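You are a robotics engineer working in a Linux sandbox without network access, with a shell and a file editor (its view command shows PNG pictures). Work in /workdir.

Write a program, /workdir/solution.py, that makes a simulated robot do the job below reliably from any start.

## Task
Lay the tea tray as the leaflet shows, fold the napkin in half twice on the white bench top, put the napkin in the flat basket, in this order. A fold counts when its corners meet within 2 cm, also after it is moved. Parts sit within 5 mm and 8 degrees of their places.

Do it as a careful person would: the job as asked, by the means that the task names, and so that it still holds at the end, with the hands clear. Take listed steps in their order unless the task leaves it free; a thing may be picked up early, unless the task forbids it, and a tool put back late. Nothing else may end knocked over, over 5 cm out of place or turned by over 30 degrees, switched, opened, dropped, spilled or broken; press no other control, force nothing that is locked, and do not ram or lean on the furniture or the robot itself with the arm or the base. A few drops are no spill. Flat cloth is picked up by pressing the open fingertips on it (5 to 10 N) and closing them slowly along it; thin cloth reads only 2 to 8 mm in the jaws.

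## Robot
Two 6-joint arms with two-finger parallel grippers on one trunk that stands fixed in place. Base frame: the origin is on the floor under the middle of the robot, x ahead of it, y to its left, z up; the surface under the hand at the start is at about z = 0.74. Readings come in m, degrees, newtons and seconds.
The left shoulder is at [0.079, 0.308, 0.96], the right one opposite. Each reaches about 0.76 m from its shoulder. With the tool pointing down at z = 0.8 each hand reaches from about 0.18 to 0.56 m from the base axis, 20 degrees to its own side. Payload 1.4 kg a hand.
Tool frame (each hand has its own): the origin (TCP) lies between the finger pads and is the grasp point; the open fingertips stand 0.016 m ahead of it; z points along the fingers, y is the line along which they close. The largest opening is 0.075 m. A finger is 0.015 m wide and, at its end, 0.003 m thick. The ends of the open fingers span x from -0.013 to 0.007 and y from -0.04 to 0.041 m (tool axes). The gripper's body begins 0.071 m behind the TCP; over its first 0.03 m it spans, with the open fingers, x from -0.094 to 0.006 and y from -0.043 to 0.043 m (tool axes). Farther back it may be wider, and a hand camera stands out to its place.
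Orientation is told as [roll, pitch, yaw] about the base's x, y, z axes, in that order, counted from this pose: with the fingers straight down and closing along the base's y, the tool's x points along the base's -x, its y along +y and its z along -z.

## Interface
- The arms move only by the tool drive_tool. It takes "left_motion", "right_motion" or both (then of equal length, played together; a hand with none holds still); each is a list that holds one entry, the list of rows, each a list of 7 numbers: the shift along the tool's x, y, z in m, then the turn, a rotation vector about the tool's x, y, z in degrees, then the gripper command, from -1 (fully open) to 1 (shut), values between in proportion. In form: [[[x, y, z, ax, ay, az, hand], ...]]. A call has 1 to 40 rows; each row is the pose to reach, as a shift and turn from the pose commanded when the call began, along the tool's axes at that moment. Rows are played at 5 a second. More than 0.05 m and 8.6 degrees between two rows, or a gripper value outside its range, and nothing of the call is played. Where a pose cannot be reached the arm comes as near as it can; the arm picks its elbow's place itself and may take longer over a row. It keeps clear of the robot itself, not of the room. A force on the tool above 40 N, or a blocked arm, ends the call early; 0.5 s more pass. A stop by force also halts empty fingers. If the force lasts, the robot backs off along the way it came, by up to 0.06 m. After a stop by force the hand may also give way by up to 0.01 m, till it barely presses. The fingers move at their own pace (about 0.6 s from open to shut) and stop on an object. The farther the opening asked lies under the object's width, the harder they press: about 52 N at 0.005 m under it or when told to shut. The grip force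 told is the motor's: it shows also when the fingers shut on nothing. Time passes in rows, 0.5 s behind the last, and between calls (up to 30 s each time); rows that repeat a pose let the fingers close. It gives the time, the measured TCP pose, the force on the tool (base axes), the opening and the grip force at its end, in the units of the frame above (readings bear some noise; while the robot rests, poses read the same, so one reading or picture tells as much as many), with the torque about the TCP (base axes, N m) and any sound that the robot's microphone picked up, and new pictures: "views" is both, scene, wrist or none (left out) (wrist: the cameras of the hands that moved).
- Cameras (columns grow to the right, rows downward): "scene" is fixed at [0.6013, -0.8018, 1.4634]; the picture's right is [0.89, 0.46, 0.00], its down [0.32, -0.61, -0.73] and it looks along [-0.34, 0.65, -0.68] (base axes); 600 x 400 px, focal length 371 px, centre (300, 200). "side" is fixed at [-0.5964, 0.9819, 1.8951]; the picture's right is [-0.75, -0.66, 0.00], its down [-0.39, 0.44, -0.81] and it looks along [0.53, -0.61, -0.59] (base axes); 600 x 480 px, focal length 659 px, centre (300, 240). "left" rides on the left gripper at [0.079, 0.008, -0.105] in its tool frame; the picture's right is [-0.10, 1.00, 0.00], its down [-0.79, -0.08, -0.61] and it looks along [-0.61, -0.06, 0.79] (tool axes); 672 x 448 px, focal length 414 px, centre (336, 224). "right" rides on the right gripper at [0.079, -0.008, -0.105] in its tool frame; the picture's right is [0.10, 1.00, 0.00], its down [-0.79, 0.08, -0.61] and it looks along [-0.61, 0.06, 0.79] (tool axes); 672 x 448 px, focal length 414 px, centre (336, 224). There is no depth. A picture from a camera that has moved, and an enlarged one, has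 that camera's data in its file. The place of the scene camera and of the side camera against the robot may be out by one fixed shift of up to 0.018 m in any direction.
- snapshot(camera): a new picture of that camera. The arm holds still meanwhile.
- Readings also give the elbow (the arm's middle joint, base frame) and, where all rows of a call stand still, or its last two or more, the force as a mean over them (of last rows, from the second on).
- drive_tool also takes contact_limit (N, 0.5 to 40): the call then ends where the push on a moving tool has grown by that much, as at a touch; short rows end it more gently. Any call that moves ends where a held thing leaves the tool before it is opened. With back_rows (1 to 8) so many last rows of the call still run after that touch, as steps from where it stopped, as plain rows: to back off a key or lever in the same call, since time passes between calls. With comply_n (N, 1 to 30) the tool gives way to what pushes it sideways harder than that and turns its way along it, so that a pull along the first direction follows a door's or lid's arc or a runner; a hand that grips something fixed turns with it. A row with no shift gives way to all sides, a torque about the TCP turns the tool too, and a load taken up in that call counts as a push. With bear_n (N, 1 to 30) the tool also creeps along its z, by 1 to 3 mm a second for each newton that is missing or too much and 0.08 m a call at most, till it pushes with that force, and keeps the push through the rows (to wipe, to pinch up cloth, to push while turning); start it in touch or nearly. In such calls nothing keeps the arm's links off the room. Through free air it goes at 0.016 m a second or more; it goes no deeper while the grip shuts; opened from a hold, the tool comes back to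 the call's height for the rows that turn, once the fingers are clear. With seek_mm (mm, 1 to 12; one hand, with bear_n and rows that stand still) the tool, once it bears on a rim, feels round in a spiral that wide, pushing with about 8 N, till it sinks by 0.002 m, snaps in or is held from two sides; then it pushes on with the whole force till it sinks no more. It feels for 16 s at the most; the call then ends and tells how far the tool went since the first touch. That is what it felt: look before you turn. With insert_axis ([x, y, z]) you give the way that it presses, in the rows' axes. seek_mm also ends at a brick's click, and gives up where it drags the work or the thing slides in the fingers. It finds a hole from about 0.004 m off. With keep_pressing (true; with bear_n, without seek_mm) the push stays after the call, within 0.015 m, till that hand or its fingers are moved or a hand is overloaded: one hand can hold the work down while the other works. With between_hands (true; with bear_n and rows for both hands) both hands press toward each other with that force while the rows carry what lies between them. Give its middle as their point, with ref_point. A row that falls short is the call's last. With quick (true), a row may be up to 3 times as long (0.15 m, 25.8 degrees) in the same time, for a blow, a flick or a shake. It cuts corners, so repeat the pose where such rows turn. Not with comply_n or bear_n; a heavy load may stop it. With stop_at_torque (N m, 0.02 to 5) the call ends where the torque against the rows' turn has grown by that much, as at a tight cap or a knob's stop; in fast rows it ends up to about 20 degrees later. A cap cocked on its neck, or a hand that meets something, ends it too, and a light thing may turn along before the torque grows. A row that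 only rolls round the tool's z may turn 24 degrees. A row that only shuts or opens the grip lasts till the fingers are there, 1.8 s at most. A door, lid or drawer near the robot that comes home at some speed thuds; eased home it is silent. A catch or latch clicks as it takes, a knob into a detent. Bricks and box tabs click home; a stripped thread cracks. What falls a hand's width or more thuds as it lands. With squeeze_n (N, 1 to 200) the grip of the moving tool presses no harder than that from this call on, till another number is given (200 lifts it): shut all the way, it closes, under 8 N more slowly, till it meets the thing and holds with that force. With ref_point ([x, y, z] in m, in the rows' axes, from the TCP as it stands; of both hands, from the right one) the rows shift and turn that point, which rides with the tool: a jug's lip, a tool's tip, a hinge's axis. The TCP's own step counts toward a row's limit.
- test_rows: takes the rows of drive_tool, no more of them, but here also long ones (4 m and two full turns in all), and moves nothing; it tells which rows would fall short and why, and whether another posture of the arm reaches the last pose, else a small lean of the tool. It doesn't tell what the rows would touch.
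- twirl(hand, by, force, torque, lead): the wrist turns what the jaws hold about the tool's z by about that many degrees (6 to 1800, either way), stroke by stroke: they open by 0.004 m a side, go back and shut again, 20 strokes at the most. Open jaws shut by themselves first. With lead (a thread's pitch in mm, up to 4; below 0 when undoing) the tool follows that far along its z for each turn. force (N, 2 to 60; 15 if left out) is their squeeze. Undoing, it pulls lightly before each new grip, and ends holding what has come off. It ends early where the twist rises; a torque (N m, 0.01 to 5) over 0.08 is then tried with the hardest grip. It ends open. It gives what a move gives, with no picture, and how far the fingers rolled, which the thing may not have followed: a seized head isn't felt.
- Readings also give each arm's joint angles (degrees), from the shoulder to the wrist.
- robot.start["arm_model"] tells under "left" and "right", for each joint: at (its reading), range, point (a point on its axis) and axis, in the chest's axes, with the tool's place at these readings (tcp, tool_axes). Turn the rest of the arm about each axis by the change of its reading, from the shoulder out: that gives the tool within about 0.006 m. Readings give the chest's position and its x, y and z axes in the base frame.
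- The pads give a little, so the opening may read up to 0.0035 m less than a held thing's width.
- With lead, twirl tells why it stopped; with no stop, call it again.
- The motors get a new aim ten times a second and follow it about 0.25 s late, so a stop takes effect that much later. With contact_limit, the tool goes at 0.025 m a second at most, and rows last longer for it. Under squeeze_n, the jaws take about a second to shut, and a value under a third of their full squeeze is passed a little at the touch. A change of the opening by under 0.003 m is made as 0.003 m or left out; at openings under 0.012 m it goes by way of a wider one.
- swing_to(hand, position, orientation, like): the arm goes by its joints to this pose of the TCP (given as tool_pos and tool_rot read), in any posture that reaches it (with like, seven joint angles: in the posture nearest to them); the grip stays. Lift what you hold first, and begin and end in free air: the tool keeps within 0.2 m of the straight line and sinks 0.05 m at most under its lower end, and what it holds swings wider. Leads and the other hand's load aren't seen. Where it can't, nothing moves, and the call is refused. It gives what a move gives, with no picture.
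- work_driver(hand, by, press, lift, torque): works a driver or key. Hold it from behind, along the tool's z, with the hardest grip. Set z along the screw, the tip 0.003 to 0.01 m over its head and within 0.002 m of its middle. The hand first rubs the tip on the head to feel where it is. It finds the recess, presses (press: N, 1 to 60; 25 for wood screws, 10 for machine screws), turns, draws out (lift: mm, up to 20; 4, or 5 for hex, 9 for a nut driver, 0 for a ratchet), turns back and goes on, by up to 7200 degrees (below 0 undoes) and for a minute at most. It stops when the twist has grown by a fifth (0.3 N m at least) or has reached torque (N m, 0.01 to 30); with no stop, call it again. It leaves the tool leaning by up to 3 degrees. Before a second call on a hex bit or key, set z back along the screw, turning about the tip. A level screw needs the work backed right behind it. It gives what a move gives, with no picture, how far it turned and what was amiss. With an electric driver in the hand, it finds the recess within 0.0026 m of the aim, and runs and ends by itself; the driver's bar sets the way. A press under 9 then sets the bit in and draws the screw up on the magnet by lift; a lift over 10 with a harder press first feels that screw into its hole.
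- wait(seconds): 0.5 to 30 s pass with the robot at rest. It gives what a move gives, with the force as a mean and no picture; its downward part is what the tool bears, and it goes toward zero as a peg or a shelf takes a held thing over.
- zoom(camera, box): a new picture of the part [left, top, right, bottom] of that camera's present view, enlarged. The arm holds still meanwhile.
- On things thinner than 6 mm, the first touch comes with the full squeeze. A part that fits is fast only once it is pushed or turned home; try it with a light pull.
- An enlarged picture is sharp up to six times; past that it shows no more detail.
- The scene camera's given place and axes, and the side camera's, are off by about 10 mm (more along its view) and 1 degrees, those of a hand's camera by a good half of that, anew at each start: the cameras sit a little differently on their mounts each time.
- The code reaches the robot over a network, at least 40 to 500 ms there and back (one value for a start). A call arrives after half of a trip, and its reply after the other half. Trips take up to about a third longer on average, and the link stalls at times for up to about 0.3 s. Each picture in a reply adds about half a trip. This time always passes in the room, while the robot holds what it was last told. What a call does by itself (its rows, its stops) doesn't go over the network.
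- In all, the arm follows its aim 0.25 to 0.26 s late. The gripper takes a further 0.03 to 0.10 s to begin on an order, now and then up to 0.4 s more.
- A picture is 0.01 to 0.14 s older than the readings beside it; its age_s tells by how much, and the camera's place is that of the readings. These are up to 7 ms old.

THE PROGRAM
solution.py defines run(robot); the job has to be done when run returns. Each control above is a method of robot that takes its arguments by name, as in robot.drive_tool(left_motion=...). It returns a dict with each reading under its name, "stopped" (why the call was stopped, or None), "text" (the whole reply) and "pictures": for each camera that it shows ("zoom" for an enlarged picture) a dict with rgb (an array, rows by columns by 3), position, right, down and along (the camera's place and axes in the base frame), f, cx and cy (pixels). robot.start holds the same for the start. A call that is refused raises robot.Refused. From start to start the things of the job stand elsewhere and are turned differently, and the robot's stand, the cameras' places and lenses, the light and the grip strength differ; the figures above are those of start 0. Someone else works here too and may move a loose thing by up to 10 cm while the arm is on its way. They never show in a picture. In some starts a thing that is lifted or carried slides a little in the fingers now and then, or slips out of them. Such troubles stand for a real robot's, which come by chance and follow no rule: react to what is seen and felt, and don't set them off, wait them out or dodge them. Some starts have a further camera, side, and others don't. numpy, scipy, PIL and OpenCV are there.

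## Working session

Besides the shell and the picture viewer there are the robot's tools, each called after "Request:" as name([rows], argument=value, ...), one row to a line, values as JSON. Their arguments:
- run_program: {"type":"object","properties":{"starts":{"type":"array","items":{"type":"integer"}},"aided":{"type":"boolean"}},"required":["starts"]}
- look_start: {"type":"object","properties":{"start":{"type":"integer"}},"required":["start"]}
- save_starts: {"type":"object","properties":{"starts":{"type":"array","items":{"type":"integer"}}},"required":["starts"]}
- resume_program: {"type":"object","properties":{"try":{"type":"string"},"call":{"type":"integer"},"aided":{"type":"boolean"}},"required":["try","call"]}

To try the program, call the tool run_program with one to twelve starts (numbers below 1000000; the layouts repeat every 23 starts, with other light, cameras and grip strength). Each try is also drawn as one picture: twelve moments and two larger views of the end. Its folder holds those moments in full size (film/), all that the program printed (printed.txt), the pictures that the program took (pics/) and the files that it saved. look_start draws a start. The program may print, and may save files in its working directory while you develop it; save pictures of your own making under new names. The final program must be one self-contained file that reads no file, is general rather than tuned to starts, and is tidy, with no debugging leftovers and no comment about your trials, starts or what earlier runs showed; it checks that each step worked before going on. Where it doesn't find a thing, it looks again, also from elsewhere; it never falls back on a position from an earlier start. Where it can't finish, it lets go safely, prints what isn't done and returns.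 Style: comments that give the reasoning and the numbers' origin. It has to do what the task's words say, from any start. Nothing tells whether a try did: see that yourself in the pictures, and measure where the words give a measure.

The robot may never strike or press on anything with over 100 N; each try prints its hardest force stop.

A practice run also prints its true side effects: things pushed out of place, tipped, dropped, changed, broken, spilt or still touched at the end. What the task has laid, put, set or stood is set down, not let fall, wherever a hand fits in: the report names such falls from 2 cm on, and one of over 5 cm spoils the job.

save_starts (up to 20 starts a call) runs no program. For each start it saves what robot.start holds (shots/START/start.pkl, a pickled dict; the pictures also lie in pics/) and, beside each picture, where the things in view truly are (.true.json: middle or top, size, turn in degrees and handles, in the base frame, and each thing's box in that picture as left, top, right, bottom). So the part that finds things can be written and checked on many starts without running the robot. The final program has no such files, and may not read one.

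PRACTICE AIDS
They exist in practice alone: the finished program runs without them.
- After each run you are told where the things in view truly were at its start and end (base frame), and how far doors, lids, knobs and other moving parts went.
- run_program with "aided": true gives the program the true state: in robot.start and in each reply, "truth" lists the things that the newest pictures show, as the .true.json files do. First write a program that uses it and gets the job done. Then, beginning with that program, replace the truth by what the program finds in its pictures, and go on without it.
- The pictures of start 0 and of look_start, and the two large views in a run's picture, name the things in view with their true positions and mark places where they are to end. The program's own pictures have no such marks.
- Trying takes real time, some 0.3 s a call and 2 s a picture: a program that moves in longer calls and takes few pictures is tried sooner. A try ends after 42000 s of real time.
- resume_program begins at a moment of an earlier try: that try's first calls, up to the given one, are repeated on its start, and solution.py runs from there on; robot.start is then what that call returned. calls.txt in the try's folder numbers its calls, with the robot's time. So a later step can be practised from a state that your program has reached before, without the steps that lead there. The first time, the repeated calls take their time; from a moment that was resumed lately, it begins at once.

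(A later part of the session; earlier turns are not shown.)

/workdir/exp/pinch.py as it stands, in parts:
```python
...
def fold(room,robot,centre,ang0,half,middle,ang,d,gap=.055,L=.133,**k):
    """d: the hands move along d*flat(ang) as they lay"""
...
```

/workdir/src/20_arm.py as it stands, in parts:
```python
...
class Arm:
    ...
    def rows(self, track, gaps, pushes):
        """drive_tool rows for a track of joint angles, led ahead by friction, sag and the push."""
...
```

```bash
cd /workdir && cat src/80_napkin.py && cat exp/q.py && cat exp/nap.py
```

```text
# ---------------------------------------------------------------- the napkin

NAPKIN = Kind('napkin', None, [((0.14, 0.8), (-0.1, 0.035))], None)
NAPKIN_SIDE = 0.304
LAYER = 0.002
CLOTH_STEP = 0.002
CLOTH_GRID = grid_over([0.13, -0.62], [0.76, 0.42], CLOTH_STEP)


class Cloth:
    """The napkin's outline as seen from above, pieced together from pictures."""

    def __init__(self, room, views, level=BENCH + LAYER):
        views = [view.without(room.parts) for view in views]
        red = sum(view.from_above(tint_of(view, NAPKIN), CLOTH_GRID, level) for view in views)
        shown = sum(view.from_above(view.clear, CLOTH_GRID, level) for view in views)
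        # The tray's wood is reddish too.
        off_tray = (abs(room.tray.local(np.insert(CLOTH_GRID, 2, BENCH, axis=-1))[..., :2]) > TRAY_HALF + 0.008).any(axis=-1)
        self.seen, red = shown > 0.9, red * off_tray / np.maximum(shown, 0.9)
        # Closing by 14 mm takes out the white stripes.
        self.mask = cv2.morphologyEx((red > 0.5).astype(np.uint8), cv2.MORPH_CLOSE, np.ones((7, 7)))
        contour = max(cv2.findContours(self.mask, cv2.RETR_EXTERNAL, cv2.CHAIN_APPROX_NONE)[0], key=len, default=())
        if len(contour) < 60:
            raise Trouble('the napkin is not to be seen')
        columns, rows = contour[:, 0].T
        self.outline = np.insert(CLOTH_GRID[rows, columns], 2, BENCH, axis=1)
        self.sure = cv2.erode(self.seen.astype(np.uint8), np.ones((9, 9)))[rows, columns] > 0
        (x, y), _, degrees = cv2.minAreaRect(self.outline[:, :2].astype(np.float32))
        self.middle, self.axes = np.array([x, y, BENCH]), about_z(rad((degrees + 45) % 90 - 45))
        self.size = np.ptp(self.outline @ self.axes, axis=0)[:2]

    def farthest(self, direction):
        return self.outline[(self.outline @ direction).argmax()]

    def hem(self, point, outward):
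        """Where the line through a point leaves the outline in this direction."""
        near = self.outline[abs((self.outline - point) @ np.cross(UP, outward)) < 0.007]
        reach = (near - point) @ outward
        return point + np.median(reach[reach > reach.max() - 0.008]) * outward

    def middle_of_side(self, outward):
        """The point of a side that lies halfway between the two hems that meet it."""
        along = np.cross(UP, outward)
        ends = [self.hem(self.farthest(outward + way) - 0.018 * outward, way) for way in (along, -along)]
        return self.hem((ends[0] + ends[1]) / 2, outward)


def find_napkin(room, spot, level=BENCH + LAYER):
    """Look at the napkin, which lay about this spot, till all of its outline has been seen."""
    views = []
    for swing in (35, -20, 60, 0, -50, 30):
        arm = min(room.body.arms, key=lambda arm: arm.bearing(spot)[1])
        views += islice(looks_at(room, spot, [swing * -arm.sign], 0, 0.38), 1)
        with suppress(Trouble):
            cloth = Cloth(room, views, level) if views else None
            if cloth and cloth.sure.mean() > 0.97:
                return cloth
            spot = cloth.outline[~cloth.sure].mean(axis=0) if cloth else spot
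    raise Trouble('the napkin is not to be seen whole')


class Pinch(namedtuple('Pinch', 'arm tips yaw side tilt roll')):
    """A hand at the cloth's hem, known by the middle of its fingertips.

    The cloth lies to the left (side 1) or right (-1) of the hand's yaw; `roll` lowers the outer finger.
    """

    @property
    def inward(self):
        return flat(self.yaw + self.side * np.pi / 2)

    def shifted(self, by):
        return self._replace(tips=self.tips + by)

    def posture(self, seed=None):
        axes = turn(self.roll * np.cross(self.inward, UP)) @ hand_axes(self.yaw, self.tilt)
        return self.arm.solve(self.tips - FINGERTIP * axes[:, 2], axes, seed)


def pinch_at(arm, tips, inward, roll):
    side = min((1, -1), key=lambda side: abs(wrapped(heading(inward) - side * np.pi / 2 - arm.bearing(tips)[0])))
    return Pinch(arm, tips, heading(inward) - side * np.pi / 2, side, 0.0, roll)


def leaned(room, pinches, rolls=None, gap=0.0):
    """These pinches with the leans, nearest to their own, at which they are in easy reach and keep clear."""
    choices = []
    for pinch in pinches:
        clearance, found = room.gauge(pinch.arm, alone=True), []
        for tilt, roll in product(rad(np.arange(0, 41, 8)), [pinch.roll] if rolls is None else rolls):
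            option = pinch._replace(tilt=tilt, roll=roll)
            q = option.posture()
            if q is not None and q[2] > EASY_ELBOW and clearance(q, gap) > 0.003:
                cost = np.hypot(tilt - pinch.tilt, roll - pinch.roll) + 0.5 * np.hypot(tilt, roll - 0.15)
                found.append((cost + 4 * max(0, abs(q[5]) - 1.85), option, arm_balls(pinch.arm, q, gap)))
        choices.append(found)
    best, least = None, np.inf
    for pair in sorted(product(*choices), key=lambda pair: sum(choice[0] for choice in pair)):
        costs, options, balls = zip(*pair)
        if sum(costs) > least:
            break
        space = between(*balls) if len(balls) > 1 else 1.0
        if space > 0.012 and sum(costs) + 25 * max(0, 0.04 - space) < least:
            best, least = options, sum(costs) + 25 * max(0, 0.04 - space)
    if not best:
        raise Trouble('the hands do not reach the napkin there')
    return best


def between(one, other):
    """The least distance between two sets of balls."""
    return (cdist(one[0], other[0]) - one[1][:, None] - other[1]).min()


def move_pinches(room, stages, step=0.015, gaps=None, count=None, **options):
    """Move the hands together through stages, each a pinch for every hand; the first is where they are."""
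    tracks = {pinch.arm: [pinch.arm.goal] for pinch in stages[0]}
    for before, after in zip(stages, stages[1:]):
        rows = count or 1 + int(max(max(np.linalg.norm(b.tips - a.tips) / step,
                                        np.linalg.norm([b.yaw - a.yaw, b.tilt - a.tilt, b.roll - a.roll]) / rad(5))
                                    for a, b in zip(before, after)))
        for (a, b), t in product(zip(before, after), np.arange(1, rows + 1) / rows):
            pinch = Pinch(a.arm, *(x + t * (y - x) for x, y in zip(a[1:], b[1:])))
            tracks[a.arm].append(pinch.posture(tracks[a.arm][-1]))
            if tracks[a.arm][-1] is None:
                raise Trouble(f'the {a.arm.side} arm does not reach that far')
    return room.body.play({arm: track[1:] for arm, track in tracks.items()}, gaps, **options)


AIR_ROLLS = rad([-16, -6, 4, 14, 24])


def drape(room, pinches, marks):
    """Stages that take the line between the fingertips through marks: (its middle, its turn from now)."""
    middle = np.mean([pinch.tips for pinch in pinches], axis=0)
    stages, last = [tuple(pinches)], (middle, 0.0)
    for mark in marks:
        count = 1 + int(max(np.linalg.norm(mark[0] - last[0]) / 0.1, abs(mark[1] - last[1]) / 0.5))
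        for t in np.arange(1, count + 1) / count:
            place, angle = (x + t * (y - x) for x, y in zip(last, mark))
            stages.append(leaned(room, [now._replace(tips=place + about_z(angle) @ (first.tips - middle), yaw=first.yaw + angle)
                                        for first, now in zip(pinches, stages[-1])], AIR_ROLLS))
        last = mark
    return stages
def looks(room):
    for a in room.body.arms: room.body.look(a)
def corners(robot,label,C0=None):
    C=nap(robot,label)
    if C0 is not None: trace('   moved',*((C-C0)@about_z(nap.ang)*1e3).round().astype(int)[:,:2].tolist())
    return C
def run(robot):
    robot,room,n=setup(robot); B=room.body; X,Y=flat(0),flat(np.pi/2)
    V=dict(d=(1,-1),inset=30,drag=4,style='step',step=2.2,most=10,gap=45,out=6,roll=40,ih=20,ic=16,broll=45,share=1.)
    V.update({'108':dict(gap=50,out=8,most=7,roll=30),'103':{},'111':dict(style='timed',d=(-1,1),drag=6,broll=30),'104':dict(step=3.,most=12,roll=25,d=(-1,1)),'112':dict(most=4,drag=6,broll=55),'18':dict(style='timed',roll=25),'0':dict(gap=50,out=8,step=1.6),
              '109':dict(d=(-1,1)),'21':dict(step=3.,style='timed')}.get(n,{})); trace(V)
    nap.ang=0.
    try:
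        robot.tag='f1'; C=nap(robot,'start'); c=C.mean(0)
        st,mid,al,d=plan_first(room,c,heading((C[[3,2]]-C[[0,1]]).mean(0)),.152-V['inset']/1e3,V['d']); u=d*flat(al)
        ps=pinch_up(room,st[0],.055); st=floored(room,st); move(room,[ps]+st[1:5],.014); nap.ang=al; move(room,st[4:],.012)
        ps=let_go(room,st[-1],u,.007); C=corners(robot,'FOLD1'); top,bottom=([0,1],[3,2])[::d]
        robot.tag='c'; v=flat(al+np.pi/2)
        spots=[at_height(C[t]+.03*u-s*.02*v,BENCH+.002) for t,s in zip(top,(1,-1))]
        ps=[fingertip(room,a,s,u) for a,s in zip(B.arms,spots)]; approach(room,ps,0.); looks(room); ps,pushes=bear(room,ps,V['drag']); rep('press',ps); C=corners(robot,'pressed',C)
        back=[p.shifted(.025*u) for p in ps]; move(room,[ps,back],.004,pushes=pushes); rep('back',back); C=corners(robot,'back',C); looks(room); ps=back
        for _ in range(2):
            fw=[p.shifted(((C[b]-C[t])@u)*u) for p,t,b in zip(ps,top,bottom)]; ps=move(room,[ps,fw],.004,pushes=pushes); rep('fwd',ps); C=corners(robot,'fwd',C); looks(room)
        ps=ease_off(room,ps,pushes); ps=move(room,[ps,raised(ps,.04)]); C=corners(robot,'CORRECTED',C); looks(room); shot(robot,mid,60)
        robot.tag='f2'; near,far=([0,3],[1,2])[::int(np.sign(al))]; w=unit(at_height(C[far].mean(0)-C[near].mean(0),0)); a2=heading(w); u=np.cross(UP,w); u*=np.sign(u@flat(al))*d
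        gap,ih,ic=V['gap']/1e3,V['ih']/1e3,V['ic']/1e3; half=(.149-ih-ic)/2; spot=C[near].mean(0)+(ih+half)*u+(gap/2-V['out']/1e3)*w; L=.266; r=V['roll']
        for H in sorted((np.array([x,y,BENCH]) for x in(.43,.415,.4) for y in np.arange(-.16,.12,.02)),key=lambda H:abs(H[1]+.02)+abs(H[0]-.43)):
            if free_room(room,H-.065*X,0,np.array([.1,.08]),.22)<.02: continue
            path=[(.034,L+.014),(.019,L+.004),(-.006,L-.006),(-.041,L-.034),(-.148,L-.141),(-.11,.09),(-.075,.048),(-.05,.022),(-.039,.011),(.012,.02)]
            rolls=[FREE]*4+[(0,-12,12),(-r//2,),(-r,),(-r,),(-r,),(-r,-r+10,-r+20)]
            st=plan(room,[(at_height(spot,BENCH+.001),a2,(2,)),(at_height(spot+.04*w,BENCH+.06),a2,FREE),(at_height((spot+H)/2+.02*X,BENCH+.17),a2/2,FREE)]+[(at_height(H+a*X,BENCH+z),0.,k) for (a,z),k in zip(path,rolls)],half,gap)
            if st: break
        else: raise Trouble('no plan 2')
        trace('SECOND',H,[round(np.degrees(p.tilt)) for p in st[0]],'hem hand',['left','right'][int(u@flat(a2+np.pi/2)>0)]); nap.ang=a2
        ps=plough(room,st[0],gap,9,V['style'],V['step']/1e3,V['most'],V['share']); C=corners(robot,'pinched',C); looks(room); st=floored(room,st)
        move(room,[ps]+st[1:4],.014); nap.ang=0.; nap(robot,'hang'); shot(robot,at_height(H,BENCH+.14),75); looks(room)
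        move(room,st[3:10],.012); C=corners(robot,'near'); looks(room)
        hem=st[-1][int(u@flat(a2+np.pi/2)>0)]; fix=at_height(C[far].mean(0)-(at_height(hem.tips,0)+.039*X+hem.arm.sign*ih*Y),0); trace('fix',fix*1e3); fix=np.clip(fix,-.03,.03)
        ps=move(room,[st[9]]+[[p.shifted(fix) for p in s] for s in st[10:-1]],.008); B.settle(B.arms,.002,2); C=corners(robot,'laid',C); looks(room)
        low=[p._replace(tips=at_height(p.tips,room.floor[p.arm]+.008)) for p in ps]; wide=[p.shifted(.015*(abs(np.sin(p.roll))*UP-np.cos(p.roll)*X)) for p in low]
        move(room,[ps,low],.004); move(room,[low,wide],count=4,gaps={a:np.linspace(.012,.03,4) for a in B.arms}); nap(robot,'open')
        off=[p.shifted(fix) for p in st[-1]]; move(room,[wide,off,raised(off,.03)],.008); C=corners(robot,'FOLD2',C); looks(room)
        room.park(B.left); shot(robot,H-.07*X,45); room.peer(B.right,H-.05*X,40,0,.26)
        robot.tag='b'; gap=.065; hem=C.mean(0)-.148*X-hem.arm.sign*.075*Y
        ps=leaned(room,[pinch_at(B.right,at_height(hem+X*(gap/2-.008),BENCH+.001),X,rad(2))],gap=gap); ps=pinch_up(room,ps,gap); C=corners(robot,'pinched',C); B.look(B.right)
        b=room.basket; L=.13; p=ps[0]; best=None; r=V['broll']
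        for u in sorted((s*b.axes[:,i] for s in(1,-1) for i in(0,1)),key=lambda v:-v[1]):
            q=pinch_at(B.right,at_height(b.place,BENCH),u,0.); end=at_height(b.place,BENCH)+(L-.074)*u
            way=[q._replace(tips=at_height(end-a*u,room.floor[q.arm]+z+.005),roll=-rad(k*r),tilt=0.) for a,z,k in [(L+.005,L+.055,.3),(L+.005,L+.012,.5),(L-.02,L-.004,.7),(L-.05,L-.035,1),(.012,.03,1),(0,.018,1)]]
            G=room.gauge(B.right)
            for tilt in (0,12,24):
                qs=[x._replace(tilt=rad(tilt)).posture() for x in way]
                if not best and all(x is not None and x[2]>rad(38) and G(x,0.)>.002 for x in qs): best=[[x._replace(tilt=rad(tilt))] for x in way],u
        if not best: raise Trouble('no plan 3')
        st,u=best; q=st[0][0]; trace('THIRD',u,q.side==p.side); nap.ang=heading(u)
        p=p._replace(side=q.side,roll=p.roll*p.side*q.side)
        move(room,[[p],[p.shifted(.05*UP+.03*X)],[p.shifted((L+.045)*UP+.09*X)],st[0]],.014); nap(robot,'hang'); shot(robot,q.tips-.07*UP,60)
        ps=move(room,st,.012); nap(robot,'laid'); B.look(B.right)
        wide=[ps[0].shifted(.012*UP)]; move(room,[ps,wide],count=4,gaps={B.right:np.linspace(.012,.03,4)}); p=wide[0]; move(room,[wide,[p.shifted(.025*(u+UP))],[p.shifted(.04*u+.07*UP)]],.008); nap(robot,'BASKET')
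        room.peer(B.right,room.basket.place,30,0,.3)
    except Trouble as e: print('GAVE UP',robot.tag,e); trace('GAVE UP',e)
    except Exception:
        import traceback; trace(traceback.format_exc()); print('CRASH')
    finally: save_room(robot,room)
import os
def setup(robot):
    robot=LOG[0]=Logged(robot); B=Body(robot); room=Room(B); n=os.getcwd().split('start')[-1]; c=CALS[n]
    for a in B.arms:
        o,sh,m,r=map(np.array,c[a.side]); a.offset,a.shift,a.mount,a.mount_axes=o,sh,m,turn(r); B.renew_aim(a)
    room.tray,room.basket=Tray(*c['marks'][0]),Basket(*c['marks'][1]); room.unknown=0; room.leaflet=Leaflet([.69,0,BENCH],0.,1.)
    K={'small cup':CUP,'tea tin':TIN,'tea strainer':STRAINER,'teapot lid':LID,'clay teapot':TEAPOT}
    for t in robot.start['truth']:
        if t['name'] in K:
            p=at_height(t['centre'],BENCH); R=about_z(rad(t['yaw']))
            room.parts.append(Part(K[t['name']],p-R@[.022,.0145,0]*(t['name']=='clay teapot'),R))
    return robot,room,n
def nap(robot,label=''):
    for t in robot.last.get('truth',[]):
        if t['name']=='napkin':
            C=np.array(t['own_corners']); d=lambda i,j:((C[i]-C[j])*1e3@about_z(getattr(nap,'ang',0.))).round().astype(int)[:2].tolist()
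            if label: trace('NAP',label,'top %d'%((t['top_z']-BENCH)*1e3),'open',t['lies_open'],'x',d(3,0),d(2,1),'y',d(0,1),d(3,2),'max %d'%(cdist(C,C).max()*1e3),'z',((C[:,2]-BENCH)*1e3).round().astype(int))
            return C
def shot(robot,at,half=55):
    p=robot.start['pictures']['scene']; l=np.array([p['right'],p['down'],p['along']])@(at-p['position']); u=np.array([p['cx'],p['cy']])+p['f']*l[:2]/l[2]
    robot.zoom(camera='scene',box=[int(u[0]-1.5*half),int(u[1]-half),int(u[0]+1.5*half),int(u[1]+half)])
```

```bash
cd /workdir
cat src/10_geometry.py src/20_arm.py src/25_body.py
```

```text
from collections import namedtuple
from contextlib import suppress
from copy import copy
from functools import cached_property, partial
from itertools import chain, islice, product

import cv2
import numpy as np
from scipy.optimize import least_squares
from scipy.spatial import cKDTree
from scipy.spatial.distance import cdist
from scipy.spatial.transform import Rotation

BENCH = 0.74
UP = np.array([0.0, 0.0, 1.0])
FINGERS_DOWN = np.diag([-1.0, 1.0, -1.0])
rad = np.radians


class Trouble(Exception):
    """A step did not work; the caller may look again and retry."""


def turn(vector):
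    """Rotation matrix of a rotation vector."""
    return cv2.Rodrigues(np.asarray(vector, float))[0]


def turn_of(matrix):
    """Rotation vector of a rotation matrix."""
    return Rotation.from_matrix(matrix).as_rotvec()


def about_z(angle):
    return turn([0.0, 0.0, angle])


def hand_axes(yaw, tilt):
    """Tool axes with level jaws, the fingers leaning by tilt toward the compass direction yaw."""
    return about_z(yaw) @ turn([0.0, -tilt, 0.0]) @ FINGERS_DOWN


def wrapped(angle):
    return (angle + np.pi) % (2 * np.pi) - np.pi


def heading(vector):
    return np.arctan2(vector[1], vector[0])


def flat(angle):
    return np.array([np.cos(angle), np.sin(angle), 0.0])


def unit(vector):
    return vector / np.linalg.norm(vector, axis=-1, keepdims=True)


def at_height(point, z):
    return np.array([point[0], point[1], z])


def apart(a, b):
    """Distance of two points as seen from above."""
    return float(np.hypot(a[0] - b[0], a[1] - b[1]))


def squared_up(matrix):
    u, _, v = np.linalg.svd(matrix)
    return u @ v


# ---------------------------------------------------------------- the arms

JOINTS = [0, 1, 3, 4, 5, 6]  # the third of the seven readings is not a joint
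FULL_GAP = 0.075
FINGERTIP = 0.016  # ahead of the TCP
# Nominal place and rotation vector of each hand camera in its tool frame.
MOUNTS = {'left': ([0.0792, 0.0079, -0.1054], [-0.4969, -0.5473, 1.6017]),
          'right': ([0.0794, -0.0078, -0.1045], [-0.5336, -0.4839, 1.4153])}
# How far each joint trails its command when it slides (friction over stiffness).
FRICTION = rad([0.24, 0.65, 0.55, 0.42, 0.40, 0.40])
# The joints' stiffness in N m per radian, from how far the arm gives under a known push.
STIFFNESS = np.array([80.0, 80.0, 80.0, 10.0, 10.0, 10.0])
# How far each joint gives beyond its reading, per metre of lever to the hand's weight.
GIVE = np.array([0.0, 0.02, 0.0, 0.18, 0.2, 0.0])
# The elbow is straight at 14 degrees. Near that the arm can no longer correct its reach, and
# the joints' friction reads as a force large enough to stop it; so it stays well bent if it can.
LEAST_ELBOW, EASY_ELBOW = rad(22), rad(44)


class Arm:
    """Kinematics, calibration and state of one arm.

    Joint angles are always the motors' readings. Poses are true ones: the
    wrist sits some degrees off its readings and the whole arm a few
    centimetres off its place, which `offset` and `shift` make good.
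    """

    def __init__(self, start, side):
        model, chest = start['arm_model'][side], np.array(start['chest position'])
        self.side, self.sign = side, 1 if side == 'left' else -1
        self.model_at = rad(model['at'])[JOINTS]
        self.low, self.high = rad(model['range'])[JOINTS].T + rad([[2.5], [-2.5]])
        self.low[2] = LEAST_ELBOW
        self.points = np.array(model['point'])[JOINTS] + chest
        self.axes = unit(np.array(model['axis'])[JOINTS])
        self.tcp = np.array(model['tcp']) + chest
        self.tool_axes = squared_up(np.array(model['tool_axes']).T)
        self.offset, self.shift = np.zeros(6), np.zeros(3)
        self.mount, self.mount_axes = np.array(MOUNTS[side][0]), turn(MOUNTS[side][1])
        self.q = self.model_at.copy()
        self.read(start)
        self.jaws = self.gap            # the opening last asked for
        self.goal = self.q.copy()       # where the joints were last meant to go
        self.drag = np.zeros(6)         # the command's lead over that, against friction
        self.sag = np.zeros(6)          # and against load, learnt from the readings
        self.aim = self.chain(self.q)[:2]
        self.load = self.held = None    # the part in the fingers, and its pose in the tool frame
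        self.way_back = None          # the move that would return it
        self.white = np.full(3, 150, np.float32)  # the bench as this hand's camera last saw it

    def chain(self, q):
        """Tool place and axes, and each joint's point and axis, of the ideal arm."""
        axes, place = np.eye(3), np.zeros(3)
        points, directions = np.empty((6, 3)), np.empty((6, 3))
        for i in range(6):
            point = self.points[i]
            points[i], directions[i] = axes @ point + place, axes @ self.axes[i]
            step = turn(self.axes[i] * (q[i] - self.model_at[i]))
            place, axes = place + axes @ (point - step @ point), axes @ step
        return axes @ self.tcp + place, axes @ self.tool_axes, points, directions

    def unchain(self, place, axes, seed, low, high):
        """Joint angles of the ideal arm for a pose, and how far they miss it."""
        q, miss = np.clip(seed, low, high), np.inf
        for _ in range(40):
            p, r, points, directions = self.chain(q)
            error = np.r_[place - p, 0.2 * turn_of(axes @ r.T)]
            before, miss = miss, np.linalg.norm(error)
            if miss < 3e-5 or abs(before - miss) < 2e-3 * miss:
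                break
            jacobian = np.vstack([np.cross(directions, p - points).T, 0.2 * directions.T])
            step = np.linalg.solve(jacobian.T @ jacobian + 1e-5 * np.eye(6), jacobian.T @ error)
            q = np.clip(q + step * min(1.0, 0.5 / (abs(step).max() + 1e-9)), low, high)
        return q, miss

    def joints_read_at(self, place, axes):
        """Joint readings behind a pose reading, which is finer than they are."""
        return self.unchain(place, axes, self.q, self.low - 0.08, self.high + 0.08)[0]

    def read(self, reply):
        self.q = rad(reply[self.side + '_joint angles'])[JOINTS]
        axes = Rotation.from_euler('xyz', reply[self.side + '_tool_rot'], degrees=True).as_matrix()
        self.q = self.joints_read_at(np.array(reply[self.side + '_tool_pos']), axes @ FINGERS_DOWN)
        self.gap = reply[self.side + '_finger_gap']
        self.force = np.array(reply[self.side + '_force'])

    def give(self, q):
        place, axes, points, directions = self.chain(q)
        lever = place - 0.1 * axes[:, 2] - points
        return GIVE * (directions[:, 1] * lever[:, 0] - directions[:, 0] * lever[:, 1])

    def true_chain(self, q):
        place, axes, points, _ = self.chain(q + self.offset + self.give(q + self.offset))
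        return place + self.shift, axes, points + self.shift

    def pose(self, q=None):
        return self.true_chain(self.q if q is None else q)[:2]

    def bearing(self, place):
        """Compass direction and distance of a place from the shoulder's upright axis."""
        way = place - self.shift - self.points[0]
        return heading(way), np.hypot(way[0], way[1])

    def solve(self, place, axes, seed=None):
        """Joint readings that put the tool truly at this pose, or None."""
        if seed is None:
            azimuth = self.bearing(place)[0]
            twist = wrapped(heading(axes[:, 1]) - np.pi / 2 - azimuth)
            seed = np.array([-self.sign * azimuth, 0.6, 1.4, 0.9, np.pi / 2, self.sign * twist])
        q, miss = self.unchain(place - self.shift, axes, seed + self.offset,
                               self.low + self.offset, self.high + self.offset)
        return q - self.offset - self.give(q - self.give(q)) if miss < 3e-4 else None

    def tips(self):
        place, axes = self.pose()
        return place + FINGERTIP * axes[:, 2]

    def lead_per_newton(self, q):
        """The command's lead that presses the fingertips straight down.

        A command that merely lies below the bench would also tip the hand, for the joints give unequally.
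        """
        place, axes, points, directions = self.chain(q + self.offset)
        return -np.cross(directions, place + FINGERTIP * axes[:, 2] - points)[:, 2] / STIFFNESS

    def rows(self, track, gaps, pushes):
        """drive_tool rows for a track of joint angles, led ahead by friction, sag and the push."""
        place, axes = self.aim
        rows = []
        for q, gap, push in zip(track, gaps, pushes):
            self.drag = np.clip(self.drag + 6 * (q - self.goal), -FRICTION, FRICTION)
            self.goal = q
            lead = self.drag + self.sag + push * self.lead_per_newton(q)
            self.aim = self.chain(np.clip(q + lead, self.low - 0.035, self.high + 0.035))[:2]
            rows.append([*(axes.T @ (self.aim[0] - place)), *np.degrees(turn_of(axes.T @ self.aim[1])),
                         np.clip(1 - 2 * gap / FULL_GAP, -1, 1)])
        self.jaws = gaps[-1]
        return [[[float(value) for value in row] for row in rows]]

    def learn_miss(self):
        """Lead the next command by what the last one missed; a joint that must turn back crosses its friction."""
        miss = self.goal - self.q
        back = (miss * self.drag < 0) & (abs(miss) > rad(0.12))
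        self.drag[back] = 0.5 * FRICTION[back] * np.sign(miss[back])
        self.sag = np.clip(self.sag + 0.9 * miss, -rad(4), rad(4))


class Body:
    """Moves the arms and takes their pictures."""

    def __init__(self, robot):
        self.robot = robot
        self.left, self.right = self.arms = Arm(robot.start, 'left'), Arm(robot.start, 'right')

    def other(self, arm):
        return self.right if arm is self.left else self.left

    def take(self, reply):
        for arm in self.arms:
            arm.read(reply)
        return reply

    def play(self, tracks, gaps=None, pushes=None, **options):
        """Play joint tracks ({arm: rows}) of equal length; gaps and pushes give each arm's opening and downward push."""
        count = len(next(iter(tracks.values())))
        plans = {arm: (track, np.broadcast_to((gaps or {}).get(arm, arm.jaws), count),
                       np.broadcast_to((pushes or {}).get(arm, 0.0), count)) for arm, track in tracks.items()}
        for first in range(0, count, 40):
            motions = {arm.side + '_motion': arm.rows(*(column[first:first + 40] for column in plan))
                       for arm, plan in plans.items()}
            reply = self.take(self.robot.drive_tool(**motions, **options))
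            if reply['stopped'] or 'out of reach' in reply['text']:
                for arm in tracks:
                    self.lose_aim(arm)
                return False
        return True

    @staticmethod
    def lose_aim(arm):
        """After a stop the robot's command lies about where the arm is."""
        arm.goal, arm.drag, arm.sag = arm.q.copy(), np.zeros(6), np.zeros(6)
        arm.aim = arm.chain(arm.q)[:2]

    def renew_aim(self, arm):
        """In free air, command the present pose outright, so that the command is known again."""
        place, axes = arm.chain(arm.q)[:2]
        angles = Rotation.from_matrix(axes @ FINGERS_DOWN).as_euler('xyz', degrees=True)
        self.lose_aim(arm)
        try:
            self.take(self.robot.swing_to(hand=arm.side, position=place.tolist(), orientation=angles.tolist(),
                                          like=np.insert(np.degrees(arm.q), 2, 0.0).tolist()))
        except self.robot.Refused:
            pass

    def settle(self, arms, within=0.001, tries=4):
        """Nudge the command till the readings are at the goal."""
        for _ in range(tries):
            off = [arm for arm in arms if np.linalg.norm(arm.pose()[0] - arm.pose(arm.goal)[0]) > within]
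            if not off:
                break
            for arm in off:
                arm.learn_miss()
            self.play({arm: [arm.goal] for arm in off})

    def look(self, arm):
        picture = self.robot.snapshot(camera=arm.side)['pictures'][arm.side]
        return View(picture, arm)


def filled(corners, step):
    """Joint postures with more put between them, so that no joint turns by over `step` at once."""
    return [corners[0]] + [q for a, b in zip(corners, corners[1:])
                           for q in np.linspace(a, b, 2 + int(abs(b - a).max() / step))[1:]]


def paced(arm, corners, step, sweep=rad(6.5)):
    """Rows through joint postures, at most `step` metres and `sweep` apart, easing in and out."""
    fine = np.array(filled(corners, 0.1))
    poses = [arm.pose(q) for q in fine]
    lengths = [max(np.linalg.norm(b[0] - a[0]) / step, np.linalg.norm(turn_of(b[1] @ a[1].T)) / sweep, 1e-6)
               for a, b in zip(poses, poses[1:])]
    along = np.r_[0, np.cumsum(lengths)]
    count = int(np.ceil(along[-1] + 1))
    speeds = np.minimum(1, 0.5 * np.minimum(np.arange(1, count + 1), np.arange(count, 0, -1)))
    marks = np.cumsum(speeds) / speeds.sum() * along[-1]
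    return np.array([np.interp(marks, along, column) for column in fine.T]).T


def straight(arm, start, place, axes, spacing=0.015):
    """Postures along a straight line from posture `start` to a pose, or None."""
    p, r = arm.pose(start)
    swing = turn_of(axes @ r.T)
    count = int(max(np.linalg.norm(place - p) / spacing, np.linalg.norm(swing) / 0.12)) + 1
    track = [start]
    for t in np.arange(1, count + 1) / count:
        track.append(arm.solve(p + t * (place - p), turn(t * swing) @ r, track[-1]))
        if track[-1] is None:
            return None
    return track
```

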